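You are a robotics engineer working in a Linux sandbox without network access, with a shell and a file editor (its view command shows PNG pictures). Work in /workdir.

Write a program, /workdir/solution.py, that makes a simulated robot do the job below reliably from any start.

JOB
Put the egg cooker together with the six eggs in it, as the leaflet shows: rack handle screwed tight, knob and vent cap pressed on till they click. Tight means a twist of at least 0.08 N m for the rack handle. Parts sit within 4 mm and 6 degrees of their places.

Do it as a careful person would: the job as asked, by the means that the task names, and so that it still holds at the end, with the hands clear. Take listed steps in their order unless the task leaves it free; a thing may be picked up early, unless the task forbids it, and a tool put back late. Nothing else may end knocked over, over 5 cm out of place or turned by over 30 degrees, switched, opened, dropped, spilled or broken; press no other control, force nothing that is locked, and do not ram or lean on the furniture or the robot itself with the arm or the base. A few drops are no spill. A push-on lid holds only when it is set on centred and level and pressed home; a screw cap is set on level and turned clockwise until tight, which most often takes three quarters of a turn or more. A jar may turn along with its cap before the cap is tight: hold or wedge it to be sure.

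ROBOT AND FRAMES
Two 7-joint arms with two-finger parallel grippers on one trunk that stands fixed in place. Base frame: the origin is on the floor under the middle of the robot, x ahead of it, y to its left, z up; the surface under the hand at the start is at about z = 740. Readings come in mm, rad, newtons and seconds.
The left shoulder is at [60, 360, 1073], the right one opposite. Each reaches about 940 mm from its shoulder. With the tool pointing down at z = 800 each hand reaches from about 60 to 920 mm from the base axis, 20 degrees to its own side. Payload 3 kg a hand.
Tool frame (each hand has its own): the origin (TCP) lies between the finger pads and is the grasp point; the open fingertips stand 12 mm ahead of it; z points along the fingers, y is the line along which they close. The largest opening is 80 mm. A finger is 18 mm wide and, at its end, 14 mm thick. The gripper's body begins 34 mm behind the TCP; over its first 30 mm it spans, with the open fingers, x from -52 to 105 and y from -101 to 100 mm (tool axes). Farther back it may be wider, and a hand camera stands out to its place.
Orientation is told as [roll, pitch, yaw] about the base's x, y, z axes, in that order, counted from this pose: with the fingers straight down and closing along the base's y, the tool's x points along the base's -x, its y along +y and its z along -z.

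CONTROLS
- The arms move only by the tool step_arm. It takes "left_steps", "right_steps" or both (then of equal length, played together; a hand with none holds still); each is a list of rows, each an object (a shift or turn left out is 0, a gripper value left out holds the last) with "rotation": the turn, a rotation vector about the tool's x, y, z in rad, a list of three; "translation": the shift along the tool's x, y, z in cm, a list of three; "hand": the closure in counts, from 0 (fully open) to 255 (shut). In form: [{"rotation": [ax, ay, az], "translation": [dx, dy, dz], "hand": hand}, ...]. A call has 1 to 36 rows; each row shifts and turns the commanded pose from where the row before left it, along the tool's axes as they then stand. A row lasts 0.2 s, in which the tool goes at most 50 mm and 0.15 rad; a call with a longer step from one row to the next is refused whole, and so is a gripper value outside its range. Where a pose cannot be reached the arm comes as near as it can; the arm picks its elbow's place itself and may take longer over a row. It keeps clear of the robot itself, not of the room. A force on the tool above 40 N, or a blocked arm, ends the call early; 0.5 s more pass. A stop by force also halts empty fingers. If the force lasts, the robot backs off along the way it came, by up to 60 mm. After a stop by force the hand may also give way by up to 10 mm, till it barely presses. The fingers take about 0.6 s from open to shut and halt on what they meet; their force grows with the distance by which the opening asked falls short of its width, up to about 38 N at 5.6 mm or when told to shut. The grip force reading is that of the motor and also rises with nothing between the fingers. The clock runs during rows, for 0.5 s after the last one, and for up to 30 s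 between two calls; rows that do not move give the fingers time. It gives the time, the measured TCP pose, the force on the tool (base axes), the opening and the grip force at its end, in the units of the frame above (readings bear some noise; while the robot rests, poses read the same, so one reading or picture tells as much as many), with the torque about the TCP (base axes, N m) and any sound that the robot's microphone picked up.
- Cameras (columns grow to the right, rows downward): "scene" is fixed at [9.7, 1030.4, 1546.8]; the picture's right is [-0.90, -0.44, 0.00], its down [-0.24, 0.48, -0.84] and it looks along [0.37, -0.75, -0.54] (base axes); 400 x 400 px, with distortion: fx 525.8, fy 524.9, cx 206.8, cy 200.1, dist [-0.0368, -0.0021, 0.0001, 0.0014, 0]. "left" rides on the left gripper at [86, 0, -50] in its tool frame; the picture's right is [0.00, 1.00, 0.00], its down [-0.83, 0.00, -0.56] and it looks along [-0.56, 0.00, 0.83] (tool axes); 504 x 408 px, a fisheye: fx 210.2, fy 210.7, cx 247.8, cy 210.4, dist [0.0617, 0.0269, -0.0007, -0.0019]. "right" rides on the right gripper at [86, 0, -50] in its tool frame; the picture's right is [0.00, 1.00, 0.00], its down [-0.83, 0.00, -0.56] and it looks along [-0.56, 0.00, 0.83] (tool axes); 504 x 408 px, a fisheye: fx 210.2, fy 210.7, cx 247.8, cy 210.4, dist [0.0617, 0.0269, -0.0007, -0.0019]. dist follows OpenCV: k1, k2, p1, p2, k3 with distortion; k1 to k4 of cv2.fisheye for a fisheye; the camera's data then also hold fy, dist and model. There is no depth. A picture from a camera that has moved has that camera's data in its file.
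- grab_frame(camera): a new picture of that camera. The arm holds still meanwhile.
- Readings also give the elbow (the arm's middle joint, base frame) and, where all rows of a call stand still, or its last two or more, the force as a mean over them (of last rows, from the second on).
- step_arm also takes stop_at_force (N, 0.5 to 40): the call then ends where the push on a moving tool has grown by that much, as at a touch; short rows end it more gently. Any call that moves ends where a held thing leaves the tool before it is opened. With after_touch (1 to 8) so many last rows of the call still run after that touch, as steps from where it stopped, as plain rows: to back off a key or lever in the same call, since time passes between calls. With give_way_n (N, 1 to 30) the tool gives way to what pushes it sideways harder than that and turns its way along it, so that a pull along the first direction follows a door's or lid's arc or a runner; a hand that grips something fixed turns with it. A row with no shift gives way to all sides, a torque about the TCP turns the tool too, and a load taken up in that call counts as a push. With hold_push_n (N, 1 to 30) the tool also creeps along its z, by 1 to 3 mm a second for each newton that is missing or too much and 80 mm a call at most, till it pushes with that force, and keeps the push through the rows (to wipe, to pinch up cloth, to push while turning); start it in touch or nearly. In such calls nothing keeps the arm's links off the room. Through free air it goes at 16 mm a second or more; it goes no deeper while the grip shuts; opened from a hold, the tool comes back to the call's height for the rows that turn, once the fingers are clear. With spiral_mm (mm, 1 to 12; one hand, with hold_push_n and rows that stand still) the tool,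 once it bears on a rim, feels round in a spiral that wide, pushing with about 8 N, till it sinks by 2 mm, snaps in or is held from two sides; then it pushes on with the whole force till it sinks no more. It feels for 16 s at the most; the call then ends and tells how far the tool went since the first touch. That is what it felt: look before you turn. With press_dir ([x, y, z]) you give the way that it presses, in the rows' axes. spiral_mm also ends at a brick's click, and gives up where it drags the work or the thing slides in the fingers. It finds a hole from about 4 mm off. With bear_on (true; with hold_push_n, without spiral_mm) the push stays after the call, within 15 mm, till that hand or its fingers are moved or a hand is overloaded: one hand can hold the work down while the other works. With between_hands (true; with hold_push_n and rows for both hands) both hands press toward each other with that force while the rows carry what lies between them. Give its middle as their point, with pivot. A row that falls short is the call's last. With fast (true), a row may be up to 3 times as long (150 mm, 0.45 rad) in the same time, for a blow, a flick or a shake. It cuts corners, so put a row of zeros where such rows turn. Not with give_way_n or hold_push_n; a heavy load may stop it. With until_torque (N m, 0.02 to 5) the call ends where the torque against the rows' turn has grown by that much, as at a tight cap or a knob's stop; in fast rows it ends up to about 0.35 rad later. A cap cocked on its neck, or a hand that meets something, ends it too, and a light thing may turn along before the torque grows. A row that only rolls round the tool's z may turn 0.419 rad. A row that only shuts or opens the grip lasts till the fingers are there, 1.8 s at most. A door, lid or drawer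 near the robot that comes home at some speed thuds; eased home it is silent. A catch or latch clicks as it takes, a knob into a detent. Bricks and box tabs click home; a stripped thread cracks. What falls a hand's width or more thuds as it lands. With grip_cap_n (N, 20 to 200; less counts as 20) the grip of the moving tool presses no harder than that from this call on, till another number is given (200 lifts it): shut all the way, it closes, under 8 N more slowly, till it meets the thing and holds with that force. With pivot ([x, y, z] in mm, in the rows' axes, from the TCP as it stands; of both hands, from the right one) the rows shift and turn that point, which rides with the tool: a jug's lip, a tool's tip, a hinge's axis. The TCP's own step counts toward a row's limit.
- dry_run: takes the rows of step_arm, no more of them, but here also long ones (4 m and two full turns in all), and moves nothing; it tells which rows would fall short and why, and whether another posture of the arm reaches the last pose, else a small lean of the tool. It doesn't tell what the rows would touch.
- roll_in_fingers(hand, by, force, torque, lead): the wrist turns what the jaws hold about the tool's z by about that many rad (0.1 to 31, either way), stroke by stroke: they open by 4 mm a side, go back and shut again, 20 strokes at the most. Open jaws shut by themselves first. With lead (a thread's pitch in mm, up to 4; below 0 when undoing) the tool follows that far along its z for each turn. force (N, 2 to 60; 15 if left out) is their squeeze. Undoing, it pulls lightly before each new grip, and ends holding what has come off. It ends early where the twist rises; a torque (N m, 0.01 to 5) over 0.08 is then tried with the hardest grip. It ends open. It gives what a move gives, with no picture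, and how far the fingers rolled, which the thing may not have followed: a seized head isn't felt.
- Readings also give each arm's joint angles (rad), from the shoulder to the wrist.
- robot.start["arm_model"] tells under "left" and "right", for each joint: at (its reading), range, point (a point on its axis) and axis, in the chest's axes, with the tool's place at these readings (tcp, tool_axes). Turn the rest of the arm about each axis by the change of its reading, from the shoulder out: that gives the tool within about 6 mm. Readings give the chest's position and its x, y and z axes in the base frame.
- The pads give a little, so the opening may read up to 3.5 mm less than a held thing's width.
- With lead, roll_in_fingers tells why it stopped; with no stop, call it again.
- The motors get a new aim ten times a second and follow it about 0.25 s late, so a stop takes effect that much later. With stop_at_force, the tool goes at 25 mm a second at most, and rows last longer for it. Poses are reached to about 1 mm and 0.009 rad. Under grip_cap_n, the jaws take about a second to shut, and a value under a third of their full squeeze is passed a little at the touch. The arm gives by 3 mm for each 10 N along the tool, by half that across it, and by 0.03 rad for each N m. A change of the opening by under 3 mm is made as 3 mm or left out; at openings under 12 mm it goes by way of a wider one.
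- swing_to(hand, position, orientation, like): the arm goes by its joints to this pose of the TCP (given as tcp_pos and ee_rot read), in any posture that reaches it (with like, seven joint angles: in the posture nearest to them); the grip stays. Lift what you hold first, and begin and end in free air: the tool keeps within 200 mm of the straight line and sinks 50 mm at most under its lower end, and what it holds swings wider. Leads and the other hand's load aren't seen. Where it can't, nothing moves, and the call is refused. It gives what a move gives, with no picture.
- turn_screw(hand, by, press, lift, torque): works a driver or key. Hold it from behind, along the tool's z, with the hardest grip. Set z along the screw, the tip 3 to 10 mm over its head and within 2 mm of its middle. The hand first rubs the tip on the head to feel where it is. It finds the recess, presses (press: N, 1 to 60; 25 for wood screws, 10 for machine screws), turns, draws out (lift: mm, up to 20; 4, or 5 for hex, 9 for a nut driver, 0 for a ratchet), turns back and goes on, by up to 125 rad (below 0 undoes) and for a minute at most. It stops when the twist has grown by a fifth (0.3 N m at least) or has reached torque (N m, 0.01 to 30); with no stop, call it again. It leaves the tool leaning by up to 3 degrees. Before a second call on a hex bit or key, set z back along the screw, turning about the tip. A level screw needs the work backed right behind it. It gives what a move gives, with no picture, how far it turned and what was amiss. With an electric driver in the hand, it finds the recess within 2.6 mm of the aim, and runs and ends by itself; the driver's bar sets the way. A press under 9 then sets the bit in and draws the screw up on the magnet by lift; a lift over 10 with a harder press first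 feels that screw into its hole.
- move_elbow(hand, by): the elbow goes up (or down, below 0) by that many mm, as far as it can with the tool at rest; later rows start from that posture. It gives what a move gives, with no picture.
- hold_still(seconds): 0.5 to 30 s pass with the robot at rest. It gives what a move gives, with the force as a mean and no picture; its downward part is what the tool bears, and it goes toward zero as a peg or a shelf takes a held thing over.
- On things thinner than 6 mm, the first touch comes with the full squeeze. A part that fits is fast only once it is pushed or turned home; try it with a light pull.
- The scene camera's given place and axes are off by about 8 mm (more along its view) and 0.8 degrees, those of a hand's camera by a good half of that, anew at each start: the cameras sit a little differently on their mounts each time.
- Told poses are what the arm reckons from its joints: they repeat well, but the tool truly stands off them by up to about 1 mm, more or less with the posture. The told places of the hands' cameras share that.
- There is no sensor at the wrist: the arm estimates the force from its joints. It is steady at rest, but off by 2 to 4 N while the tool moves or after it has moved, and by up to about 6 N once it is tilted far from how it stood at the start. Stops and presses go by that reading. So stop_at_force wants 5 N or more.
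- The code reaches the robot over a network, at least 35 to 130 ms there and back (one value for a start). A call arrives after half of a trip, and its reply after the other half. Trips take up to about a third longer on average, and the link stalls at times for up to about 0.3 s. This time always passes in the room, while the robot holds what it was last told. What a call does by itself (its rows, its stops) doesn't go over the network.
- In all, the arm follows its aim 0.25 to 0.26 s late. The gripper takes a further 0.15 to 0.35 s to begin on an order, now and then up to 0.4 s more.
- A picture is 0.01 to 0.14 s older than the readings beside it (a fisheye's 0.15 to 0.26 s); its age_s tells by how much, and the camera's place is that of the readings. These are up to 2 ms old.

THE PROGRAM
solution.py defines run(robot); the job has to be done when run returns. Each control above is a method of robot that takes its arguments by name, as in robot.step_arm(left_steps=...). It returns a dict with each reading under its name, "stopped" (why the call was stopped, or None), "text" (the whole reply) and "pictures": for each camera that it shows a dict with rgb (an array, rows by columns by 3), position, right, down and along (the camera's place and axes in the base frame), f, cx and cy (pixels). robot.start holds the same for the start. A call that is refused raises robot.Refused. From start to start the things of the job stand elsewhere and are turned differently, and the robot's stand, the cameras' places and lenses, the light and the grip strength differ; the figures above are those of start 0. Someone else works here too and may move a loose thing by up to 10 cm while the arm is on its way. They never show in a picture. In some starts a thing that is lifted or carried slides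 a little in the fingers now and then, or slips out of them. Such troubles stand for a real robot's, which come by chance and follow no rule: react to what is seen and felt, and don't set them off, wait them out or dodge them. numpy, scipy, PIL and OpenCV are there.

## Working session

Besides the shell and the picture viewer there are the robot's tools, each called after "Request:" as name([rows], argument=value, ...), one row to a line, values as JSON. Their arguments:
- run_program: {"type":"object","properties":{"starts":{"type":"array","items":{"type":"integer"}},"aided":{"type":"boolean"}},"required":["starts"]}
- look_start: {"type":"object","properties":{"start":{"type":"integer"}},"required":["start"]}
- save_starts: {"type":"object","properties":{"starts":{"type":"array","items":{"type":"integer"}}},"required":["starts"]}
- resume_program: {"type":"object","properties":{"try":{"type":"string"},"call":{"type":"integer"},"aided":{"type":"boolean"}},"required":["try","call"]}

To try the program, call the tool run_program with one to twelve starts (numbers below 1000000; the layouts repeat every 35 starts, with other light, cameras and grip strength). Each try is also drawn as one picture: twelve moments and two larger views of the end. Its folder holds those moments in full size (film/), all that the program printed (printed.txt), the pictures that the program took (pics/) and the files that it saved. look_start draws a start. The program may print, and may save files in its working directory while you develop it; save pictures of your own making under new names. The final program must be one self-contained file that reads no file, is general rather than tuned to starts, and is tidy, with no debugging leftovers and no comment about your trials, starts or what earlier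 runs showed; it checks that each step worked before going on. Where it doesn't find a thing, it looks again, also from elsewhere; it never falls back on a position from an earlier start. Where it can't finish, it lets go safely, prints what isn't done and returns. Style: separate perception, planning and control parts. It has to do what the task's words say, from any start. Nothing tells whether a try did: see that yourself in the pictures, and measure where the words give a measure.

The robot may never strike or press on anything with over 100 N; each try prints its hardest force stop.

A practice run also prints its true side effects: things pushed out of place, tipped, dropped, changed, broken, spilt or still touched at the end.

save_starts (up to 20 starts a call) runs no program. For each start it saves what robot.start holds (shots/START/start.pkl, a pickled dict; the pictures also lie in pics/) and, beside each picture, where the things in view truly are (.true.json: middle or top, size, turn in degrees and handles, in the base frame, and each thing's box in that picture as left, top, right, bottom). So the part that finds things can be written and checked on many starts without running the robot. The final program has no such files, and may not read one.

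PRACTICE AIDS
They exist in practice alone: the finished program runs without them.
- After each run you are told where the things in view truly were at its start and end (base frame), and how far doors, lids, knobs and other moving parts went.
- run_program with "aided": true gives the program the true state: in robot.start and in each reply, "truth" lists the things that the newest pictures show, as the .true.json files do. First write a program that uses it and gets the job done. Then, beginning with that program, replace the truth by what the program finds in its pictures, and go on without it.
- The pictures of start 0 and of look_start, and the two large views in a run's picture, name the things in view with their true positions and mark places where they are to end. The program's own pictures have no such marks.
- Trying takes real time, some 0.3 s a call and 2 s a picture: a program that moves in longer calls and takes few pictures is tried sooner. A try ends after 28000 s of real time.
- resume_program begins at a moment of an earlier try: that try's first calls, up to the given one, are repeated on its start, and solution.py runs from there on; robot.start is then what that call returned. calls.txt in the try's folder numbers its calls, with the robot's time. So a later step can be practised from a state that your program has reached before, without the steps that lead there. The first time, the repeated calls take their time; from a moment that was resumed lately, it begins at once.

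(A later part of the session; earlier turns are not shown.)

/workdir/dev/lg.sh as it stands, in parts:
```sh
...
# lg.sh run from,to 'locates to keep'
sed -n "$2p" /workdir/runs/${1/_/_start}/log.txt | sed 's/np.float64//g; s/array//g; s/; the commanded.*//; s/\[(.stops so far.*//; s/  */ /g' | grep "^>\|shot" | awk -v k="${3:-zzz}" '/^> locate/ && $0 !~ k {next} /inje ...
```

```bash
cd /workdir; cat src/f_plan2.py src/g_ctl.py
```

```text
class Seat:
    """Where a part belongs: on the part of which other seat, and at which point of it."""

    def __init__(self, shape, on=None, point=(0, 0, 0), entry=0, press=0):
        self.shape, self.on, self.local = shape, on, Pose(point)
        self.entry = entry  # height over the seat at which the part meets the rim or the pin
        self.press = press  # force that makes it click home
        self.part = None
        self.done = False  # the part is in it, and fast if it has to be

    @property
    def goal(self):
        return (self.on.part.pose if self.on.part else self.on.goal) @ self.local

    @property
    def fastens(self):
        return self.press > 0 or self.shape is HANDLE

    def holds(self, part):
        """Whether the part, as it was measured, sits right; one that is still to be made fast stands higher."""
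        right = Part(self.shape, self.shape.alike_near(self.goal, part.pose))
        tolerance = 4 + self.fastens * self.entry / 2
        return np.linalg.norm(part.middle - right.middle) < tolerance and part.pose.angle_to(right.pose) < 0.11


def leaflet_steps():
    """The seats in the leaflet's order."""
    base = Seat(BASE)
    rack, tier = Seat(RACK, base, (0, 0, 40), 16), Seat(TIER, base, (0, 0, 47.8), 9)
    lid = Seat(LID, tier, (0, 0, 87.7), 8)
    return [base, Seat(KNOB, base, (*SHAFT, 29.5), 10, press=24), Seat(BEAKER, base, (*WELL, 14), 14),
            rack, Seat(HANDLE, rack, (0, 0, 41), 11), *(Seat(EGG, rack, (*hole, 5), 6) for hole in EGG_HOLES),
            tier, *(Seat(CUP, tier, (*hole, 74), 13) for hole in CUP_HOLES),
            lid, Seat(CAP, lid, (0, 0, 70.5), 7, press=24)]


class Strategy:
    """Chooses what to move next: the part whose turn it is, or first one that has to make room."""

    ROOMY, CRAMPED = 3.0, 1.5  # clearances of the hand that are wanted, and that will do

    def __init__(self, scene, seats):
        self.scene, self.seats = scene, seats
        self.within_reach = []  # loose parts that the growing cooker won't wall in
        self.shifted = []

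    def next_move(self, arms):
        """The next move, or None if there is no way."""
        for shape in dict.fromkeys(seat.shape for seat in self.seats if not seat.part):
            move = self._toward(arms, shape)
            if move and not move.seat:
                self.shifted.append(move.part)
            # Nothing is built on the knob or the beaker: one that can't be got at yet may wait.
            if move or shape not in (KNOB, BEAKER) or shape in self.scene.missing():
                return move
        return None

    def _toward(self, arms, shape):
        """A move that brings a part of the shape into its seat, or nearer to that."""
        seats = [seat for seat in self.seats if seat.shape is shape and not seat.part]
        parts = [part for part in self.scene.loose() if part.shape is shape]
        move = self._take_down(arms, seats) or self._rescue(arms, shape)
        if move:
            return move
        move = self._direct(arms, parts, seats, self.scene.clutter)
        if move is None or move.clearance < self.ROOMY:
            needs = (self.ROOMY,) if move else (self.ROOMY, self.CRAMPED)
            ways = (self._make_room(arms, part, seats[0].goal, need) or self._turn_over(arms, part, need)
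                    for need in needs for part in parts)
            move = next(filter(None, ways), None) or move
        into_the_open = (shift for part in parts if part.pose.tilt > 0.5 for shift in self._shifts(arms, part))
        return move or self._direct(arms, parts, seats, None) or next(into_the_open, None)

    def _planner(self, part, others=None):
        return Planner(part, self.scene.others(part) if others is None else others, self.scene.clutter)

    def _direct(self, arms, parts, seats, clutter):
        """The best move of one of the parts into one of the seats; what lies on its side goes first."""
        planners = [Planner(part, self.scene.others(part), clutter) for part in parts]
        moves = []
        for seat in seats:
            for move in filter(None, (planner.transfer(arms, seat.goal) for planner in planners)):
                move.seat = seat
                moves.append(move)
            if any(move.clearance >= self.ROOMY for move in moves):
                break
        return max(moves, default=None,
                   key=lambda move: (move.clearance >= self.ROOMY, move.part.pose.tilt > 0.5, move.merit))

    def _shifts(self, arms, part, away_from=None):
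        if self.shifted.count(part) >= 2:
            return ()
        return self._planner(part).shifts(arms, self.scene.table, away_from)

    def _take_down(self, arms, seats):
        """A move of a loose part that lies on another one: into a seat if its turn has come, else to the table."""
        for part in self.scene.loose():
            if part.floor > TABLE + 10:
                move = self._direct(arms, [part], seats, None) if part.shape is seats[0].shape else None
                move = move or next(iter(self._shifts(arms, part)), None)
                if move:
                    return move
        return None

    def _turn_over(self, arms, part, need):
        if part.pose.tilt < 0.5 or self.shifted.count(part) >= 3:
            return None
        moves = self._planner(part).turn_overs(arms, self.scene.table)
        return next((move for move in moves if move.clearance >= need), None)

    def _make_room(self, arms, part, goal, need):
        """A shift of the part, or of a neighbour, after which it can go to the goal with the needed clearance."""
        def clears(mover, pose):
            """Whether it can with the mover at the pose, or gone if that is None."""
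            moved = [Part(mover.shape, pose)] if pose else []
            subject, extra = (moved[0], []) if mover is part else (part, moved)
            move = self._planner(subject, self.scene.others(part, mover) + extra).transfer(arms, goal)
            return move is not None and move.clearance >= need

        neighbours = [other for other in self.scene.loose() if other is not part
                      and np.linalg.norm((other.middle - part.middle)[:2]) < 130 + other.shape.radius]
        neighbours.sort(key=lambda other: (other.shape is EGG, np.linalg.norm(other.middle - part.middle)))
        for mover in [part, *neighbours]:
            if mover is part or clears(mover, None):
                for move in self._shifts(arms, mover, None if mover is part else part):
                    if move.clearance >= need and clears(mover, move.place.part_pose):
                        return move
        return None

    def _rescue(self, arms, due):
        """A shift of a part that would be walled in by the time its turn comes."""
        for part in self.scene.loose():
            if part in self.within_reach or part.shape.symmetry or part.shape is due:
                continue
            last = max(i for i, seat in enumerate(self.seats) if seat.shape is part.shape)
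            coming = [Part(seat.shape, seat.goal) for seat in self.seats[:last] if not seat.part]
            gone = [other for other in self.scene.loose() if any(other.shape is new.shape for new in coming)]
            world = self.scene.others(part, *gone) + coming

            def room(pose):
                picks = self._planner(Part(part.shape, pose), world).any_picks(arms)
                return max((pick.clearance for _, _, pick in picks), default=0)

            left = room(part.pose)
            if left >= self.ROOMY:
                self.within_reach.append(part)
                continue
            for move in self._shifts(arms, part):
                if move.clearance > left and room(move.place.part_pose) >= self.ROOMY:
                    return move
        return None


# =============================================================================
# Control
# =============================================================================

class Trouble(Exception):
    """A step went otherwise than planned; the job looks again and tries anew."""


class Arm:
    """Moves one arm and keeps its newest readings."""

    FULL_OPENING = 80.2

    def __init__(self, robot, side):
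        self.robot, self.side = robot, side
        self.kinematics = Kinematics(side, robot.start)
        self.mount = Mount()
        self.reply = robot.start
        self.shortfalls = 0  # how often it has failed to get somewhere since a part was last moved
        self.rest = Pose([400, 520 * self.kinematics.sign, TABLE + 340], FINGERS_DOWN)

    def _reading(self, name):
        return self.reply[f"{self.side}_{name}"]

    @property
    def pose(self):
        return Pose(self._reading("tcp_pos"),
                    Rotation.from_euler("xyz", self._reading("ee_rot")).as_matrix() @ FINGERS_DOWN)

    @property
    def opening(self):
        return self._reading("width")

    @property
    def joints(self):
        return np.array(self._reading("joint angles"))

    def call(self, control, **arguments):
        try:
            self.reply = getattr(self.robot, control)(**arguments)
        except self.robot.Refused as refusal:
            raise Trouble(f"the {self.side} arm refused a move: {refusal}") from refusal
        return self.reply

    def play(self, rows, **options):
        """Runs rows of step_arm; tells why they were stopped, or None."""
        for first in range(0, len(rows), 36):
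            stopped = self.call("step_arm", **{f"{self.side}_steps": rows[first:first + 36]}, **options)["stopped"]
            if stopped:
                return stopped
        return None

    def rows(self, start, end, stride, arc=False):
        """Rows that lead from one pose to another, with at most stride mm in each."""
        count = self.kinematics.steps_between(start, end, stride, arc)
        poses = [start] + self.kinematics.between(start, end, np.arange(1, count + 1) / count, arc)
        steps = [a.inverse() @ b for a, b in zip(poses, poses[1:])]
        return [{"translation": (step.p / 10).tolist(), "rotation": turn_vector(step.R).tolist()} for step in steps]

    def miss(self, pose):
        return np.linalg.norm(self.pose.p - pose.p)

    def height_over(self, pose):
        return self.pose.p[2] - pose.p[2]

    def counts(self, opening):
        return int(np.clip(round(255 * (1 - opening / self.FULL_OPENING)), 0, 255))

    def move(self, pose, stride=20, **options):
        """Goes straight to the pose and comes to rest; tells why it was stopped, or None."""
        return self.play(self.rows(self.pose, pose, stride) + [{}], **options)

    def hop(self, way, end, stride, opening=None):
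        """Goes up, along the way and down to the end; the fingers go to the opening as the way begins."""
        rise = self.rows(self.pose, way[0], 25) + [{}] if self.miss(way[0]) > 1 else []
        across = [row for leg in zip(way, way[1:]) for row in self.rows(*leg, stride, arc=True)]
        if opening is not None:
            across[0]["hand"] = self.counts(opening)
        fall = [{}] + self.rows(way[-1], end, 25) if way[-1].p[2] - end.p[2] > 1 else []
        stopped = self.play(rise + across + fall + [{}])
        if not stopped and 2 < self.miss(end) < 15:
            stopped = self.move(end)
        if stopped:
            raise Trouble(stopped)
        if self.miss(end) > 5:
            self.shortfalls += 1
            raise Trouble(f"the {self.side} arm fell short")

    def feel_to(self, pose, stride, force):
        """Goes to the pose unless something is in the way; tells whether it got there."""
        for _ in range(3):
            before = self.pose
            if not self.move(pose, stride, stop_at_force=force):
                return True
            if self.miss(before) < 2:
                break
        return False

    def touch_down(self, pose):
        """Goes down slowly till it meets something, which it expects at the pose; tells how high over that it is."""
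        for _ in range(2):
            self.move(pose.raised(-5), 1.5, stop_at_force=5)
            if self.height_over(pose) < 2:
                break
        return self.height_over(pose)

    def press(self, force, spiral=None):
        """Pushes straight down, feeling round for a hole first if a spiral is given; tells whether it clicked."""
        options = {"spiral_mm": spiral} if spiral else {}
        self.play([{}] * 6, hold_push_n=force, press_dir=(self.pose.R.T @ -UP).tolist(), **options)
        return any(sound in str(self.reply.get("heard")) for sound in ("snap", "click"))

    def roll(self, angle, torque):
        """Screws what is between the fingers; tells how far they rolled and whether the torque was reached."""
        rolled = 0
        while rolled < abs(angle) - 1:
            reply = self.call("roll_in_fingers", hand=self.side, by=math.copysign(min(abs(angle) - rolled, 30), angle),
                              force=15, torque=torque, lead=math.copysign(1.0, angle))
            rolled += abs(reply["fingers rolled"])
            if reply["stopped"] or abs(reply["fingers rolled"]) < 1:
                break
        return rolled, "torque" in str(self.reply["stopped"])

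    @property
    def twisted(self):
        """Whether the elbow has drifted far from where the planning takes it to be."""
        return abs(self.joints[2]) > 1.0

    def swing_to_rest(self):
        """Swings the arm by its joints, from free air, to its place of rest with the elbow up."""
        self.call("swing_to", hand=self.side, position=self.rest.p.tolist(), orientation=[0, 0, 0],
                  like=self.kinematics.solve(self.rest).tolist())

    def set_opening(self, opening, **options):
        self.play([{"hand": self.counts(opening)}], **options)

    def look(self):
        picture = self.robot.grab_frame(camera=self.side)["pictures"][self.side]
        return View(picture, self.pose, self.opening, self.mount)
```

```bash
cd /workdir; sed -n 1,250p src/h_job.py
```

```text
# =============================================================================
# The job
# =============================================================================

# Where the left hand's camera surveys the table from: x, y, height, yaw and pitch in degrees.
SURVEY = [(360, 340, 340, 0, 15), (660, 340, 385, -70, 15), (630, 120, 385, -10, 8),
          (520, 230, 385, -150, 10), (360, 70, 340, 40, 15)]
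TIGHT = 0.15  # N m, for the rack handle
MOST_LEAN = math.radians(4.2)  # of an egg in its hole


def camera_at(place, yaw, pitch):
    """The hand's pose that puts its camera at the place."""
    R = hand_turn(yaw, pitch)
    return Pose(np.asarray(place, float) - R @ CAMERA, R)


class Load:
    """A part between the fingers."""

    def __init__(self, part, pick, hand, opening):
        self.part, self.grip, self.opening, self.origin = part, pick.grip, opening, part.pose
        self.in_hand = hand.inverse() @ part.pose
        self.in_hand.p[1] -= self.in_hand.to_world(UP * self.grip.heights[0])[1]


class Job:
    def __init__(self, robot):
        self.arms = [Arm(robot, "left"), Arm(robot, "right")]
        self.scene = Scene()
        self.seats = leaflet_steps()
        self.strategy = Strategy(self.scene, self.seats)
        self.load = None
        self.doubts = []
        self.straightened = []

    def misgive(self, place, message, lost=None):
        """A picture that belies what is known is a trouble, unless a look after the same doubt has borne that out."""
        if not any(said == message and np.linalg.norm(place - where) < 6 for said, where in self.doubts):
            self.doubts.append((message, place))
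            if lost:
                self.forget(lost)
            raise Trouble(message)

    def forget(self, part):
        """Takes it that the part has to be found anew."""
        self.scene.parts.remove(part)
        for seat in self.seats:
            if seat.part is part:
                seat.part, seat.done = None, False

    # -- getting about

    def travel(self, pose, opening=None):
        """Takes the working hand, with what it holds, over everything to the pose."""
        arm, load = self.arm, self.load
        hand = np.concatenate([hand_skin(arm.opening), hand_skin(opening or arm.opening), WRIST_SKIN])
        terrain = Terrain(self.scene.others(load and load.part))
        if load:
            skin = load.in_hand.to_world(load.part.shape.skin)
            arm.hop(LowRoute(arm.kinematics, arm.pose, pose, hand, skin, terrain, self.scene.table).poses(), pose, 30)
        else:
            arm.hop(high_route(arm.kinematics, arm.pose, pose, hand, terrain), pose, 48, opening)

    def use(self, arm):
        """Makes the arm the working one; the other gets out of the way."""
        for other in sorted(self.arms, key=lambda other: other is arm):
            self.arm = other
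            if other.twisted or other is not arm and other.miss(other.rest) > 20:
                self.travel(other.rest)
                if other.twisted:
                    other.swing_to_rest()

    # -- finding things

    def overview(self, shift=0):
        """Pictures of the whole table, from both hands."""
        views = []
        for arm in self.arms:
            self.use(arm)
            sign = arm.kinematics.sign
            for x, y, height, yaw, pitch in SURVEY:
                place = (x - shift, sign * (y + shift), TABLE + height)
                self.travel(camera_at(place, math.radians(sign * yaw), math.radians(pitch)), 80)
                views.append(arm.look())
        return views

    def look_closer(self, place, height=270, arm=None):
        """Two pictures of a place from above, from different sides."""
        def effort(arm):
            return abs(np.linalg.norm((place - arm.kinematics.shoulder)[:2]) - 450) - 100 * (arm is self.arm)

        self.use(arm or min(self.arms, key=effort))
        kinematics, views = self.arm.kinematics, []
        terrain = Terrain(self.scene.parts)
        for side in (-0.8, 0.8):
            yaw = kinematics.bearing(place) + side
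            for back in range(80, 320, 30):
                pose = camera_at(place * (1, 1, 0) + UP * (TABLE + height) - about_z(yaw)[:, 0] * back, yaw, 0.1)
                pose = pose.raised(max(0, 25 + terrain.lack(pose.to_world(hand_skin(80)))))
                if kinematics.reach(pose) is not None:
                    self.travel(pose, 80)
                    views.append(self.arm.look())
                    break
        return views

    def find_missing(self, views, fallen):
        """Adds missing parts that the pictures show, with a closer look where they leave a doubt."""
        hints = self.scene.complete(views, SURE, fallen)
        for hint in hints:
            views += self.look_closer(hint)
        if hints:
            self.scene.complete(views, LIKELY, fallen)

    def survey(self):
        """Finds all parts, and learns the cameras' mounts and where the table is free."""
        scene, views = self.scene, []
        for shift in (0, 40):
            views += self.overview(shift)
            scene.calibrate(views)
            if scene.parts:
                scene.add_leaflet(views)
                self.find_missing(views, fallen=shift > 0)
            if not scene.missing():
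                break
        if not scene.of(BASE):
            raise Trouble("the cooker's base is nowhere to be seen")
        scene.refine(views)
        cells = np.dstack(np.mgrid[:Terrain.SIZE[0]:2, :Terrain.SIZE[1]:2]) * Terrain.CELL + Terrain.CORNER
        scene.table, scene.clutter = (np.kron(mask, np.ones((2, 2), bool))
                                      for mask in map_table(views, scene.parts, cells))
        self.seats[0].part, self.seats[0].done = scene.of(BASE)[0], True

    def look_again(self, place, everywhere):
        """Brings the scene up to date round a place, and farther off if something is missing then."""
        self.arm.move(self.arm.pose.raised(max(0, TABLE + 280 - self.arm.pose.p[2])))
        if self.arm.shortfalls:
            self.arm.swing_to_rest()
        for look in (lambda: self.look_closer(place), self.overview):
            views = look()
            self.scene.review(views)
            self.find_missing(views, fallen=True)
            if not self.scene.missing() and not everywhere:
                break

    def look_over_cooker(self, height, arm=None):
        top = self.scene.stack()[-1]
        views = self.look_closer(top.middle, top.middle[2] - TABLE + height, arm)
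        self.scene.follow_cooker(views)
        return views

    def sits_right(self, views, seat):
        """Measures a part in its seat; tells whether it sits right, or None if it is hidden."""
        self.scene.move(seat.part, seat.shape.alike_near(seat.goal, seat.part.pose))
        seen = self.scene.locate(views, seat.part, doubt(2, 0.05), 6)
        return seen and seat.holds(seat.part)

    def inspect(self, seats, arm=None):
        """Looks at the parts in these seats; any that two looks don't find sitting right has to be set in anew."""
        for height in (210, 170):
            views = self.look_over_cooker(height, arm)
            seats = [seat for seat in seats if self.sits_right(views, seat) is False]
            if not seats:
                return
        for seat in seats:
            self.forget(seat.part)
        raise Trouble(f"the {seats[0].shape.name} doesn't sit right")

    def inspect_loose(self, arm=None):
        """Inspects all that only lies in its seat, and that nothing covers yet."""
        top = self.scene.stack()[-1]
        self.inspect([seat for seat in self.seats if seat.part and not seat.fastens and not seat.shape.decks
                      and seat.part.on in (top, self.seats[0].part)], arm)

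    # -- taking

    def reach_for(self, part, pick):
        """Brings the open fingers round the part, with a last look just before they get there."""
        arm = self.arm
        rise = part.skin[:, 2].max() - pick.hand.to_world(hand_skin(pick.grip.wide))[:, 2].min()
        self.travel(pick.hand.raised(rise + 10), pick.grip.wide)
        views = [arm.look()]
        if not part.on:
            self.scene.reconsider(views[0], part)
        if not self.scene.locate(views, part, sliding(part.shape, 3, 0.3)):
            self.misgive(part.middle, f"the {part.shape.name} isn't where it was", lost=part)
        hand = part.shape.alike_near(part.pose, pick.part_pose) @ pick.grasp
        if np.linalg.norm(hand.p - pick.hand.p) > max(pick.clearance, 4) or hand.angle_to(pick.hand) > 0.3:
            raise Trouble(f"the {part.shape.name} has shifted")
        arm.move(hand.raised(rise + 6), 10)
        if not arm.feel_to(hand, 5, 8):
            arm.move(arm.pose.raised(30))
            raise Trouble(f"the hand met something on its way to the {part.shape.name}")

    def take(self, part, pick):
        arm, grip = self.arm, pick.grip
        self.reach_for(part, pick)
        arm.set_opening(0, grip_cap_n=grip.force)
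        if abs(arm.opening - grip.width + 1) > 3.5:
            self.open_and_rise(max(grip.wide, arm.opening + 8))
            raise Trouble(f"the fingers missed the {part.shape.name}")
        self.load, part.sightings = Load(part, pick, arm.pose, arm.opening), []
        self.lift()

    def past_handle(self, hand):
        """The sideways shift with which a held egg gets past the head of the rack handle."""
        for handle in self.scene.of(HANDLE):
            away = (hand.p - handle.middle) * (1, 1, 0)
            if self.load.part.shape is EGG and handle.on and np.linalg.norm(away) < 80:
                return 10 * unit(away)
        return np.zeros(3)

    def lift(self):
        pose = self.arm.pose
        self.check_hold(self.arm.move(pose.raised(15).shifted(self.past_handle(pose)), 5))

    def check_hold(self, in_doubt=False):
        """Makes sure that the part is still between the fingers; they shut again if it may have slid."""
        arm, load = self.arm, self.load
        if in_doubt or arm.opening < load.opening - 3:
            arm.set_opening(0)
            load.opening = arm.opening
        if arm.opening < 8:
            self.load = None
            self.forget(load.part)
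            raise Trouble(f"the {load.part.shape.name} slipped out of the fingers")

    # -- setting down

    def carry(self, pose):
        """Takes the held part to the hand's pose, and sees how it lies in the fingers then; gives the picture."""
        arm, load = self.arm, self.load
        if np.linalg.norm((pose.p - arm.pose.p)[:2]) < 12 and pose.angle_to(arm.pose) < 0.35:
            self.check_hold(arm.move(pose, 10))
        else:
            self.travel(pose)
            self.check_hold()
        view = arm.look()
        load.part.pose = view.hand @ load.in_hand
        self.scene.locate_held(view, load.part)
        load.in_hand = view.hand.inverse() @ load.part.pose
        return view

    def aim(self, place, seat=None):
        """Holds the part just over the place, looks, and tells the hand's pose that sets it down there."""
        arm, load, part = self.arm, self.load, self.load.part
        entry = seat.entry if seat else 0
```

```bash
cd /workdir; sed -n 251,480p src/h_job.py; cat dev/lib.py dev/inj.py dev/inj_cfg.py dev/dbg.py dev/mk.sh
```

```text
        for _ in range(2):
            view = self.carry(place.hand.raised(entry + 18).shifted(self.past_handle(place.hand)))
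            if seat and self.scene.locate([view], seat.on.part, sliding(seat.on.shape, 1.5, 0.5), 5) is False:
                self.misgive(seat.goal.p, f"the {seat.on.shape.name} isn't where it was")
            goal = seat.goal if seat else place.part_pose
            planned = part.shape.alike_near(goal, place.part_pose) @ place.grasp
            hand = part.shape.alike_near(goal, part.pose) @ load.in_hand.inverse()
            if np.linalg.norm(hand.p - planned.p) < max(4, place.clearance - 2) and hand.angle_to(planned) < 0.1:
                break
            planner = Planner(part, self.scene.others(part), self.scene.clutter)
            _, place = planner.best(arm.kinematics, planner.places(load.in_hand.inverse(), load.grip, goal), hand)
            log('  replanned', place and place.clearance)  #DEV
            if place is None:
                raise Trouble(f"the {part.shape.name} can't be set down as it lies in the fingers")
            hand = place.hand
        self.check_hold(arm.move(hand.raised(entry + 6), 10))
        return hand

    def open_and_rise(self, opening):
        self.arm.set_opening(min(opening, 80))
        self.arm.move(self.arm.pose.raised(20), 5)
        self.arm.move(self.arm.pose.raised(25))

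    def let_go(self):
        """Opens the fingers, rises and gives a picture from there."""
        load, self.load = self.load, None
        load.part.pose = self.arm.pose @ load.in_hand
        self.open_and_rise(load.grip.loose)
        return self.arm.look()

    def set_aside(self, place):
        """Sets the held part down out of the cooker."""
        part = self.load.part
        height = self.arm.touch_down(self.aim(place))
        log('  touch', round(height, 1))  #DEV
        self.check_hold()
        view = self.let_go()
        part.pose = part.shape.settled(part.pose, min(part.floor, Part(part.shape, place.part_pose).floor))
        if self.scene.locate([view], part, sliding(part.shape, 3, 0.3)) is False:
            self.forget(part)
            raise Trouble(f"the {part.shape.name} didn't stay where it was set down")

    def thread(self, seat, place):
        """Brings the held handle onto its stud; it isn't lifted again, as it may have caught in the thread."""
        arm = self.arm
        hand = self.aim(place, seat)
        first = arm.touch_down(hand)
        for spiral in (4, 7):
            arm.press(8, spiral)
            log('  threaded', round(first, 1), (arm.pose.p - hand.p).round(1))  #DEV
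            if arm.height_over(hand) < max(first - 3.5, 6):
                break
        self.check_hold()
        return False

    def insert(self, seat, place):
        """Brings the held part into its seat; tells whether it clicked."""
        arm = self.arm
        for attempt in range(3):
            hand = self.aim(place, seat)
            height, clicked = arm.touch_down(hand), False
            log('  touch', round(height, 1))  #DEV
            if seat.press or attempt and height > seat.entry / 2:
                clicked = arm.press(seat.press or 8, spiral=3 + attempt)
                log('  pressed', clicked, (arm.pose.p - hand.p).round(1))  #DEV
            self.check_hold()
            if clicked or arm.height_over(hand) < seat.entry / 2:
                return clicked or seat.press > 0 and arm.press(30)
            self.lift()
        raise Trouble(f"the {seat.shape.name} doesn't go into its seat")

    def fill(self, seat, place):
        part = self.load.part
        clicked = (self.thread if seat.shape is HANDLE else self.insert)(seat, place)
        view = self.let_go()
        seen = self.scene.locate([view], part, doubt(1.5, 0.04), 0)
        log('SEATED', seat.shape.name, seen, seat.goal.to_local(part.middle).round(1) - part.shape.middle, round(np.degrees((seat.goal.inverse() @ part.pose).tilt), 1), 'q3', self.arm.joints[2])  #DEV
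        seat.part, part.on = part, seat.on.part
        if seat.shape is EGG and seen and self.leans(seat, view):
            seat.part = part.on = None
            return
        if not clicked and not (seen and seat.holds(part)):
            self.inspect([seat], self.arm)
        seat.done = clicked or not seat.fastens

    def leans(self, seat, view):
        """Measures an egg in its hole from two sides; tells whether it leans so that it is best set in anew."""
        arm, egg, rack = self.arm, seat.part, seat.on.part
        terrain = Terrain(self.scene.parts)
        sides = (view.hand.turned(about_z(angle), egg.middle) for angle in (-1.5, 1.5))
        sides = (pose.raised(max(0, terrain.lack(pose.to_world(hand_skin(80)), 9))) for pose in sides)
        sides = [pose for pose in sides if arm.kinematics.reach(pose) is not None]
        views = [view]
        if sides:
            self.travel(max(sides, key=lambda pose: np.linalg.norm(pose.to_world(CAMERA) - rack.middle)), 80)
            views.append(arm.look())
        lean = np.zeros(3)
        for view in views:
            self.scene.locate([view], rack, sliding(RACK, 1.5, 0.5), 0)
            lean += self.scene.lean_across(view, egg, seat.goal)
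        log('LEAN', round(np.degrees(np.linalg.norm(lean)), 1))  #DEV
        if np.linalg.norm(lean) < MOST_LEAN or self.straightened.count(egg) >= 3:
            return False
        self.straightened.append(egg)
        egg.pose = seat.goal.turned(turn(lean), seat.goal.to_world(EGG.middle - UP * EGG_ROCKS))
        planner = Planner(egg, self.scene.others(egg), None)
        return planner.transfer(dict.fromkeys(self.arms, 0), seat.goal) is not None

    # -- making fast

    def over_axis(self, part, height):
        """The hand's pose with the fingers straight down on the part's axis, and the wrist in mid range."""
        return Pose(part.pose.to_world(UP * height), hand_turn(self.arm.kinematics.middle_yaw(part.pose.p)))

    def push_home(self, seat):
        """Presses a part that hasn't clicked yet from above, with shut fingers."""
        arm, part = self.arm, seat.part
        hand = self.over_axis(part, part.shape.height + 12)
        self.travel(hand.raised(10), 1)
        arm.touch_down(hand)
        clicked = arm.press(30)
        sunk = arm.height_over(self.over_axis(Part(seat.shape, seat.goal), part.shape.height + 12)) < 1.5
        arm.move(arm.pose.raised(30))
        if not clicked and not sunk:
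            raise Trouble(f"the {part.shape.name} doesn't click home")

    def screw(self, seat):
        """Turns the handle till it is tight; one that binds at once is eased and turned on anew."""
        arm, part = self.arm, seat.part
        self.scene.move(part, seat.goal.raised(3))
        self.reach_for(part, Stop(self.over_axis(part, 37), part.pose, GRIPS[HANDLE], 6))
        rolled, tight = arm.roll(50, TIGHT)
        log('  roll', rolled, tight, arm.pose.p, arm.reply.get('heard'))  #DEV
        if tight and rolled < 8:
            arm.roll(-rolled - 2, 2 * TIGHT)
            rolled, tight = arm.roll(50, TIGHT)
        self.open_and_rise(GRIPS[HANDLE].wide)
        if not tight:
            self.forget(part)
            raise Trouble("the rack handle doesn't get tight")
        views = [arm.look()]
        self.scene.follow_cooker(views)
        if not self.sits_right(views, seat):
            self.misgive(seat.goal.p, "the rack handle doesn't look screwed home")

    # -- the order of work

    def step(self):
        """Does the next thing that is to be done."""
        for seat in self.seats:
            if seat.part and not seat.done:
                (self.screw if seat.shape is HANDLE else self.push_home)(seat)
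                seat.done = True
                return
        move = self.strategy.next_move({arm: (arm is self.arm) - 5.0 * arm.shortfalls for arm in self.arms})
        if move is None:
            for part in self.scene.loose():
                if part.sightings:
                    self.forget(part)
            raise Trouble(f"there is no way to go on with the {self.undone()[0]}")
        log('plan', move.part.shape.name, 'seat' if move.seat else 'SHIFT', move.arm.side, round(move.merit, 1), [(s.clearance, s.hand.p.round(), round(np.degrees(np.arccos(np.clip(-s.hand.axis[2],-1,1)))), round(np.degrees(move.arm.kinematics.split(s.hand)[1]))) for s in (move.pick, move.place)])  #DEV
        if move.seat and move.seat.shape.decks:
            self.inspect_loose(move.arm)
        self.use(move.arm)
        self.take(move.part, move.pick)
        if move.seat:
            self.fill(move.seat, move.place)
        else:
            self.set_aside(move.place)
        for arm in self.arms:
            arm.shortfalls = 0

    def undone(self):
        return [seat.shape.name for seat in self.seats if not seat.done]

    def put_back(self):
        """Frees the hand: what it still holds goes back to where it came from, or failing that straight down."""
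        arm, load = self.arm, self.load
        if not load:
            return
        self.check_hold(in_doubt=True)
        origin, load.origin = load.origin, None
        if origin:
            self.set_aside(Stop(origin @ load.in_hand.inverse(), origin, load.grip, 0))
        else:
            arm.feel_to(arm.pose.raised(TABLE - arm.pose.p[2]), 2, 5)
            self.let_go()
            self.forget(load.part)

    def work(self):
        """Goes through the steps; after a trouble it frees the hand, looks again and goes on."""
        self.survey()
        fewest, setbacks, unsure = len(self.seats), 0, None
        while True:
            try:
                if unsure is not None:
                    self.put_back()
                    self.look_again(unsure, everywhere=setbacks % 3 == 0)
                    unsure = None
                while self.undone():
                    self.step()
                self.inspect_loose()
                return
            except Trouble as trouble:
                log('TROUBLE', trouble)  #DEV
                setbacks = 1 if len(self.undone()) < fewest else setbacks + 1
                fewest = min(fewest, len(self.undone()))
                unsure = self.arm.pose.p if unsure is None else unsure
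                if setbacks % 3 == 0:
                    self.strategy.shifted.clear()
                if setbacks > 10:
                    raise

    def withdraw(self):
        """Sets down what is still held and takes both hands out of the way."""
        for action in (self.put_back, self.put_back, lambda: self.use(None)):
            try:
                action()
            except Trouble as trouble:
                print(f"While withdrawing: {trouble}.")


def run(robot):
    job = Job(robot)
    try:
        job.work()
    except Trouble as trouble:
        print(f"Stopped: {trouble}. Not in place: {', '.join(dict.fromkeys(job.undone()))}.")
    job.withdraw()
import glob,pickle,sys,time,os
for f in sorted(glob.glob('/workdir/src/[a-h]*_*.py')): exec(compile(open(f).read(),f,'exec'))
np.set_printoptions(precision=2,suppress=True,linewidth=170)
log=lambda *a:None
SURV={int(d.split('start')[1]):d for d in glob.glob('/workdir/runs/009_*')+glob.glob('/workdir/runs/010_*')}
SURV.update({int(d.split('start')[1]):d for d in glob.glob('/workdir/runs/013_*')+glob.glob('/workdir/runs/014_*') if int(d.split('start')[1]) not in SURV})
def load(d):
    sh=pickle.load(open(d+'/shots.pkl','rb')); M={'left':Mount(),'right':Mount()}
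    V=[View(p,Pose(p['tcp'],Rotation.from_euler('xyz',p['ee']).as_matrix()@FINGERS_DOWN),p['width'],M[p['cam']]) for p in sh]
    T={}
    for p in sh:
        for t in p.get('truth') or []: T[(t['name'],tuple(t['centre']))]=t
    return V,M,list(T.values()),sh
def sheet(ims,cols,out='/workdir/v/a.png'):
    ims=[np.clip(i,0,255).astype(np.uint8) for i in ims]
    ims=[np.dstack([i]*3) if i.ndim==2 else i for i in ims]
    while len(ims)%cols: ims.append(ims[0]*0)
    cv2.imwrite(out,np.vstack([np.hstack(ims[i:i+cols]) for i in range(0,len(ims),cols)])[...,::-1])
def resting(shape,tilt):
    R=turn([0,tilt,0]); pts=(shape.skin-shape.middle)@R.T
    return Pose(-R@shape.middle-UP*pts[:,2].min(),R)
def true_parts(T):
    P=[]
    for t in T:
        n=t['name']; x,y,z=t['centre']; yaw=np.radians(t['yaw']+90)
        S={'egg cooker base':BASE,'egg rack':RACK,'upper tier':TIER,'cooker lid':LID,'poaching cup':CUP,'water beaker':BEAKER,'fresh egg':EGG,'rack handle':HANDLE}.get(n)
        if S is None or t['tilt']>5: continue
        p=Pose.flat(x,y,t['foot_top_z'][0],yaw)
        if S is BASE: p=p@Pose([32.5,0,0])
        P.append(Part(S,p))
    return P
SH={s.name:s for s in (BASE,RACK,TIER,LID,CUP,KNOB,CAP,BEAKER,EGG,HANDLE,LEAFLET)}
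def calibrated(s):
    V,M,T,sh=load(SURV[s]); V=V[:10]; ps,ms,vs=pickle.load(open('/workdir/dev/cal.pkl','rb'))[s]
    for c in M: M[c].error=ms[c].copy()
    for v,e in zip(V,vs): v.error=e.copy()
    learn_table_tint(V[:5]); learn_table_tint(V[5:])
    return V,M,T,sh,[Part(SH[n],Pose(p,R)) for n,p,R in ps]
class A: 
    def __init__(s,side,st): s.side=side; s.kinematics=Kinematics(side,st)
def world(s):
    V,M,T,sh,P=calibrated(s); st=pickle.load(open(f'/workdir/shots/{s}/start.pkl','rb')); arms={A('left',st):0,A('right',st):0}
    f='/workdir/dev/clut%d.pkl'%s
    if not os.path.exists(f):
        cells=np.dstack(np.mgrid[0:800:2,0:1000:2])*1.5+Terrain.CORNER; pickle.dump(map_table(V,P,cells),open(f,'wb'))
    bare,cl=(np.kron(m,np.ones((2,2),bool)) for m in pickle.load(open(f,'rb')))
    by=lambda S:[p for p in P if p.shape is S]; B=by(BASE)[0].pose
    steps=[(by(KNOB)[0],[*SHAFT,29]),(by(BEAKER)[0],[*WELL,14]),(by(RACK)[0],[0,0,40]),(by(HANDLE)[0],[0,0,90])]
    steps+=[(e,[*h,45.5]) for e,h in zip(by(EGG),EGG_HOLES)]+[(by(TIER)[0],[0,0,47.6])]+[(c,[*h,122.6]) for c,h in zip(by(CUP),CUP_HOLES)]+[(by(LID)[0],[0,0,135.6]),(by(CAP)[0],[0,0,206])]
    return P,bare,cl,arms,[(p,B@Pose(g)) for p,g in steps]
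lean=lambda st:np.degrees(np.arccos(-st.hand.axis[2]))
def brief(r): return 'NONE' if r is None else '%s c%.0f/%.0f l%.0f/%.0f'%(r[1].side[0],r[2].clearance,r[3].clearance,lean(r[2]),lean(r[3]))
def locs(d):
    """Recorded locate calls of a run: (views, part, others, record, shot)."""
    V,M,T,sh=load(d); out=[]
    for L in pickle.load(open(d+'/locs.pkl','rb')):
        vs=[]
        for i,e,t in L['views']:
            v=V[i]; v.mount=Mount(); v.mount.error=e; v.mount.table_tint=t; v.clear=v._clear_pixels(); vs.append(v)
        P=[Part(SH[n],Pose(p,R)) for n,p,R in L['parts']]; p=P[L['i']]
        out.append((vs,p,[q for q in P if q is not p],L,sh[L['views'][-1][0]]))
    return out
def draw(v,parts,others=(),half=70,k=3,centre=None,gain=True):
    c=v.project(parts[0].middle if centre is None else centre); M=np.float32([[k,0,k*(half-c[0])],[0,k,k*(half-c[1])]])
    im=cv2.warpAffine(v.image,M,(2*half*k,2*half*k),flags=cv2.INTER_CUBIC)
    if gain: im=255*(im.clip(0)/max(np.percentile(im,97),40))**0.8
    im=np.ascontiguousarray(im.clip(0,255).astype(np.uint8))
    for p in parts:
        m=EdgeMatch(v,p,others,2)
        if m.count:
            for q,w,s in zip(m.pixels,m.weights(1.5),m.share): cv2.circle(im,tuple(np.round((q-c+half)*k).astype(int)),1,(0,255,0) if w>0.4*s else (255,0,0),-1)
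    return im
def recal(d):
    """New mounts for an old run."""
    f=d+'/mounts.pkl'
    if not os.path.exists(f):
        V,M,T,sh=load(d); V=V[:10]; s=int(d.split('start')[1]); ps,ms,vs=pickle.load(open('/workdir/dev/cal.pkl','rb'))[s]
        for c in M: M[c].error=ms[c].copy()
        sc=Scene(); sc.parts=[Part(SH[n],Pose(p,R)) for n,p,R in ps]; sc.refine(V); sc.refine(V); pickle.dump({c:m.error for c,m in M.items()},open(f,'wb'))
    return pickle.load(open(f,'rb'))
def relocs(d):
    m=recal(d); out=locs(d); sh=pickle.load(open(d+'/shots.pkl','rb'))
    for vs,p,o,L,_ in out:
        for v,(i,e,t) in zip(vs,L['views']): v.mount.error=m[sh[i]['cam']].copy(); v.old=e
    return out
def state(run,shot):
    """The scene as the program believed it at the first locate at or after a shot."""
    d='/workdir/runs/'+run.replace('_','_start'); s=int(run.split('_')[1])
    L=next(L for L in pickle.load(open(d+'/locs.pkl','rb')) if L['views'][-1][0]>=shot)
    P,bare,cl,arms,steps=world(s); sc=Scene(); sc.parts=[Part(SH[n],Pose(p,R)) for n,p,R in L['parts']]; sc.table=bare; sc.clutter=cl
    seats=leaflet_steps(); seats[0].part=sc.of(BASE)[0]
    for x in seats[1:]:
        for p in sc.of(x.shape):
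            if x.on.part and np.linalg.norm(p.pose.p-x.goal.p)<7 and not p.on: x.part=p; p.on=x.on.part; break
    return sc,seats,arms
def br(m): return 'NONE' if m is None else '%s %s c%.1f/%.1f l%.0f/%.0f'%(m.part.shape.name,m.arm.side[0],m.pick.clearance,m.place.clearance,lean(m.pick),lean(m.place))

import random as _rd
_KEYS={0: (487.5, 199.1, 1089.7), 1: (531.0, 292.1, 1034.1), 2: (497.0, 349.1, 1058.6), 3: (507.7, 233.5, 1022.8), 4: (502.6, 128.4, 1094.7), 5: (540.3, 128.4, 1023.1), 6: (572.9, 209.0, 1084.2), 7: (594.3, 255.9, 1036.5), 8: (606.8, 272.7, 1043.6), 9: (565.6, 301.4, 1070.6), 10: (640.5, 233.2, 1055.5), 11: (501.6, 193.7, 1047.4), 12: (502.3, 230.6, 1037.0), 13: (606.9, 200.6, 1023.6), 14: (642.1, 211.5, 1056.6), 15: (597.4, 151.0, 1027.5), 16: (583.7, 199.2, 1051.6), 17: (554.1, 388.4, 1053.6), 18: (511.2, 268.6, 1057.0), 19: (598.8, 143.9, 1067.8), 20: (492.7, 188.6, 1093.2), 21: (461.4, 275.5, 1006.5), 22: (637.0, 122.0, 1099.1), 23: (520.6, 312.6, 1030.7)}
_JOB=[]; _INJ={}
_ji=Job.__init__
def _jinit(s,robot):
    _ji(s,robot); _JOB.append(s); k=tuple(robot.start['left_tcp_pos']); n=next((a for a,b in _KEYS.items() if b==k),None)
    _INJ.update(rng=_rd.Random(hash(k)+SALT),on=n not in SPARE,count=0)
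Job.__init__=_jinit
_hop=Arm.hop
def _hop2(s,way,end,*a):
    job=_JOB[0]; L=job.load; rng=_INJ['rng']
    if L and _INJ['on'] and _INJ['count']<MOST and len(way)>3 and rng.random()<RATE.get(L.part.shape.name,RATE[None]):
        ks=list(range(1,len(way)-1))
        if L.part.shape is EGG:
            R=job.seats[3].part
            def ok(p):
                e=Part(EGG,p@L.in_hand); q=R.pose.to_local(e.middle)
                return e.floor<TABLE+30 or abs(q[0])<45 and abs(q[1])<70 and e.floor<TABLE+75
            ks=[k for k in ks if ok(way[k]) and ok(way[k+1])]
        if ks:
            k=rng.choice(ks); _INJ['count']+=1
            rows=(s.rows(s.pose,way[0],25)+[{}])+[r for leg in zip(way[:k],way[1:k+1]) for r in s.rows(*leg,30,arc=True)]
            more=s.rows(way[k],way[k+1],30,arc=True); rows[-1]['hand']=s.counts(min(80,L.opening+12))
            s.play(rows+more+[{}]); e=Part(L.part.shape,way[k+1]@L.in_hand)
            log('INJECT',e.shape.name,e.middle.round(),'fall',round(e.floor-TABLE),s.reply.get('heard'))
            s.move(s.pose.raised(12))
            raise Trouble('injected')
    return _hop(s,way,end,*a)
Arm.hop=_hop2
SALT=0; SPARE=(16,21,22,23); MOST=4; RATE={None:0.25,'egg':0.2,'poaching cup':0.15}

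import pickle as _pk, time as _tm
class Spy:
    """Logs each call and keeps each picture."""
    def __init__(s,robot):
        s._r=robot; s.start=robot.start; s.Refused=robot.Refused; s.f=open('log.txt','w'); s.n=0; s.shots=[]; s.last=dict(robot.start); s.tag=''
    def log(s,*a): print(*a,file=s.f,flush=True)
    def __getattr__(s,name):
        def f(**k):
            s.n+=1
            try: r=getattr(s._r,name)(**k)
            except Exception as e:
                s.log('#%d'%s.n,name,'EXC',e); raise
            if name=='grab_frame':
                c=k['camera']; p=dict(r['pictures'][c]); p.update(cam=c,tag=s.tag,call=s.n,truth=r.get('truth'),t=s.last['time_s'])
                if c!='scene': p.update(tcp=s.last[c+'_tcp_pos'],ee=s.last[c+'_ee_rot'],width=s.last[c+'_width'],joints=s.last[c+'_joint angles'])
                s.shots.append(p); s.log('#%d'%s.n,'shot',len(s.shots)-1,c,s.tag)
            elif name=='dry_run': s.log('#%d'%s.n,'dry',r['text'])
            else:
                s.last=r; h=k.get('hand') or ('left' if 'left_steps' in k else 'right' if 'right_steps' in k else getattr(s,'h','left')); s.h=h
                o={a:b for a,b in k.items() if not a.endswith('_steps') and a!='hand'}
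                ex=[(a,b) for a,b in r.items() if a not in ('text','truth','pictures','stopped','time_s','arm_model') and not a.startswith(('left_','right_','chest')) and 'joints allow' not in a and not a.startswith('stopped in')]
                s.log('#%d'%s.n,name[:4],h[0],len(k.get(h+'_steps',[])),o or '','t%.1f'%r['time_s'],r[h+'_tcp_pos'],[round(float(np.degrees(a)),1) for a in r[h+'_ee_rot']],'F',r[h+'_ft_force'],'w',r[h+'_width'],'g',r[h+'_gripper_force'],(r['stopped'] or '').replace('; the commanded pose now lies on the row\'s line, as far along as the tool got','').replace('the force on the tool changed by as much as was asked','touch'),ex or '')
            return r
        return f
    def save(s): _pk.dump(s.shots,open('shots.pkl','wb'))

_SPY=None; _LOCS=[]
_vi=View.__init__
def _vinit(s,*a):
    _vi(s,*a); s.idx=len(_SPY.shots)-1
View.__init__=_vinit
_loc=Scene.locate
def _locate(s,views,part,*a,**k):
    _LOCS.append(dict(views=[(v.idx,v.mount.error.copy(),v.mount.table_tint.copy()) for v in views],parts=[(p.shape.name,p.pose.p,p.pose.R) for p in s.parts],i=s.parts.index(part),a=a,k=k))
    return _loc(s,views,part,*a,**k)
Scene.locate=_locate
def log(*a):
    if _SPY: _SPY.log('>',*a)
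_run=run
def run(robot):
    global _SPY
    np.set_printoptions(precision=2,suppress=True,linewidth=200,legacy='1.25')
    _SPY=Spy(robot)
    try: _run(_SPY)
    except Exception:
        import traceback; _SPY.log(traceback.format_exc()); print(traceback.format_exc()[-300:])
    finally: _SPY.save(); _pk.dump(_LOCS,open('locs.pkl','wb'))
#!/bin/bash
# mk.sh extra files -> solution.py
cd /workdir; cat src/[a-h]_*.py "$@" > solution.py; python3 -c "import ast;ast.parse(open('solution.py').read())"
```

```bash
cd /workdir; for d in runs/01[2-9]_*; do grep -Hn -i "left the\|leaves\|slipped" $d/log.txt | grep -v INJECT | cut -c1-260 | head -4; done 2>/dev/null | sed 's/runs\///; s/\/log.txt//' | head -60
```

```text
014_start16:197:> TROUBLE the rack handle slipped out of the fingers
014_start18:283:#190 step l 23  t458.5 [516.9, 377.8, 884.3] [0.0, -19.8, 5.8] F [-0.9, 1.0, -0.4] w 20.4 g 0.1 stopped in row 5 (left hand): the held thing left the tool; the commanded pose is now the measured one [('heard', 'crash')]
014_start18:284:> TROUBLE stopped in row 5 (left hand): the held thing left the tool; the commanded pose is now the measured one
014_start18:285:> TROUBLE the egg slipped out of the fingers
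014_start21:394:#258 step r 19  t556.9 [681.8, -102.0, 899.9] [0.1, 0.0, 23.3] F [-1.1, 1.1, -1.0] w 42.2 g 0.0 stopped in row 5 (right hand): the held thing left the tool; the commanded pose is now the measured one 
014_start21:395:> TROUBLE stopped in row 5 (right hand): the held thing left the tool; the commanded pose is now the measured one
014_start21:396:> TROUBLE the poaching cup slipped out of the fingers
014_start23:206:#141 step l 15  t378.3 [429.0, -240.3, 853.7] [0.0, -0.1, -55.8] F [1.1, 0.6, -0.3] w 33.3 g 0.1 stopped in row 4 (left hand): the held thing left the tool; the commanded pose is now the measured one 
014_start23:207:> TROUBLE stopped in row 4 (left hand): the held thing left the tool; the commanded pose is now the measured one
014_start23:208:> TROUBLE the egg slipped out of the fingers
014_start3:386:#256 step r 19  t558.8 [816.6, -120.4, 885.6] [0.1, -0.1, -25.1] F [0.4, -0.5, -0.4] w 32.1 g 0.0 stopped in row 5 (right hand): the held thing left the tool; the commanded pose is now the measured one 
014_start3:387:> TROUBLE stopped in row 5 (right hand): the held thing left the tool; the commanded pose is now the measured one
014_start3:388:> TROUBLE the poaching cup slipped out of the fingers
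014_start3:430:#284 step r 17  t621.8 [803.5, -31.6, 954.1] [0.0, -9.9, 23.7] F [-0.4, 0.6, 1.1] w 39.0 g 0.0 stopped in row 9 (right hand): the held thing left the tool; the commanded pose is now the measured one [('heard', 'thud')]
016_start16:367:#235 step l 21  t547.0 [431.7, -206.7, 894.7] [0.2, -9.9, -58.9] F [0.6, -3.2, 1.6] w 9.2 g 0.1 stopped in row 10 (left hand): the held thing left the tool; the commanded pose is now the measured one [('heard', 'crash')]
016_start16:368:> TROUBLE stopped in row 10 (left hand): the held thing left the tool; the commanded pose is now the measured one
016_start16:370:> TROUBLE the egg slipped out of the fingers
016_start18:491:#299 step r 18  t681.9 [820.5, -57.6, 844.1] [-0.1, -10.0, 20.8] F [0.5, 0.8, -0.2] w 21.3 g 0.1 stopped in row 4 (right hand): the held thing left the tool; the commanded pose is now the measured one 
016_start18:492:> TROUBLE stopped in row 4 (right hand): the held thing left the tool; the commanded pose is now the measured one
016_start18:494:> TROUBLE the poaching cup slipped out of the fingers
016_start21:137:#95 step l 19  t190.1 [389.1, -99.3, 836.9] [-10.0, 2.0, -135.0] F [1.4, -2.2, -1.3] w 0.0 g 21.6 stopped in row 5 (left hand): the held thing left the tool; the commanded pose is now the measured one 
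016_start21:138:> TROUBLE stopped in row 5 (left hand): the held thing left the tool; the commanded pose is now the measured one
016_start21:140:> TROUBLE the rack handle slipped out of the fingers
016_start23:297:#187 step r 24  t459.7 [534.3, -192.3, 833.5] [-0.2, -0.3, 22.5] F [0.2, 0.8, 0.3] w 37.4 g 0.0 stopped in row 8 (right hand): the held thing left the tool; the commanded pose is now the measured one 
016_start23:298:> TROUBLE stopped in row 8 (right hand): the held thing left the tool; the commanded pose is now the measured one
016_start23:302:> TROUBLE the egg slipped out of the fingers
019_start0:48:> TROUBLE the timer knob slipped out of the fingers
019_start0:427:> TROUBLE the timer knob slipped out of the fingers
019_start1:73:> TROUBLE the water beaker slipped out of the fingers
019_start1:186:> TROUBLE the egg slipped out of the fingers
019_start1:310:> TROUBLE the egg slipped out of the fingers
019_start2:404:> TROUBLE the poaching cup slipped out of the fingers
019_start2:449:> TROUBLE the poaching cup slipped out of the fingers
019_start2:590:> TROUBLE the lid slipped out of the fingers
019_start2:649:> TROUBLE the vent cap slipped out of the fingers
019_start21:182:#120 step l 25  t327.4 [283.3, -250.9, 798.8] [-0.3, 29.9, -20.4] F [0.8, 0.2, -2.2] w 17.4 g 0.1 stopped in row 5 (left hand): the held thing left the tool; the commanded pose is now the measured one 
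019_start21:183:> TROUBLE stopped in row 5 (left hand): the held thing left the tool; the commanded pose is now the measured one
019_start21:185:> TROUBLE the egg slipped out of the fingers
019_start23:241:#155 step l 12  t408.3 [491.6, -158.0, 799.4] [-0.1, -0.1, -50.1] F [1.8, -1.5, -1.0] w 24.7 g 0.0 stopped in row 4 (left hand): the held thing left the tool; the commanded pose is now the measured one 
019_start23:242:> TROUBLE stopped in row 4 (left hand): the held thing left the tool; the commanded pose is now the measured one
019_start23:248:> TROUBLE the egg slipped out of the fingers
019_start3:74:> TROUBLE the water beaker slipped out of the fingers
019_start3:174:> TROUBLE the upper tier slipped out of the fingers
019_start5:47:> TROUBLE the timer knob slipped out of the fingers
019_start5:122:> TROUBLE the rack slipped out of the fingers
019_start5:199:#128 step r 12  t326.9 [515.6, 34.0, 857.0] [-5.7, 18.4, 119.1] F [1.1, 0.8, -0.2] w 0.0 g 21.9 stopped in row 5 (right hand): the held thing left the tool; the commanded pose is now the measured one 
019_start5:200:> TROUBLE stopped in row 5 (right hand): the held thing left the tool; the commanded pose is now the measured one
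019_start6:65:> TROUBLE the timer knob slipped out of the fingers
019_start6:224:> TROUBLE the egg slipped out of the fingers
019_start6:357:> TROUBLE the egg slipped out of the fingers
```

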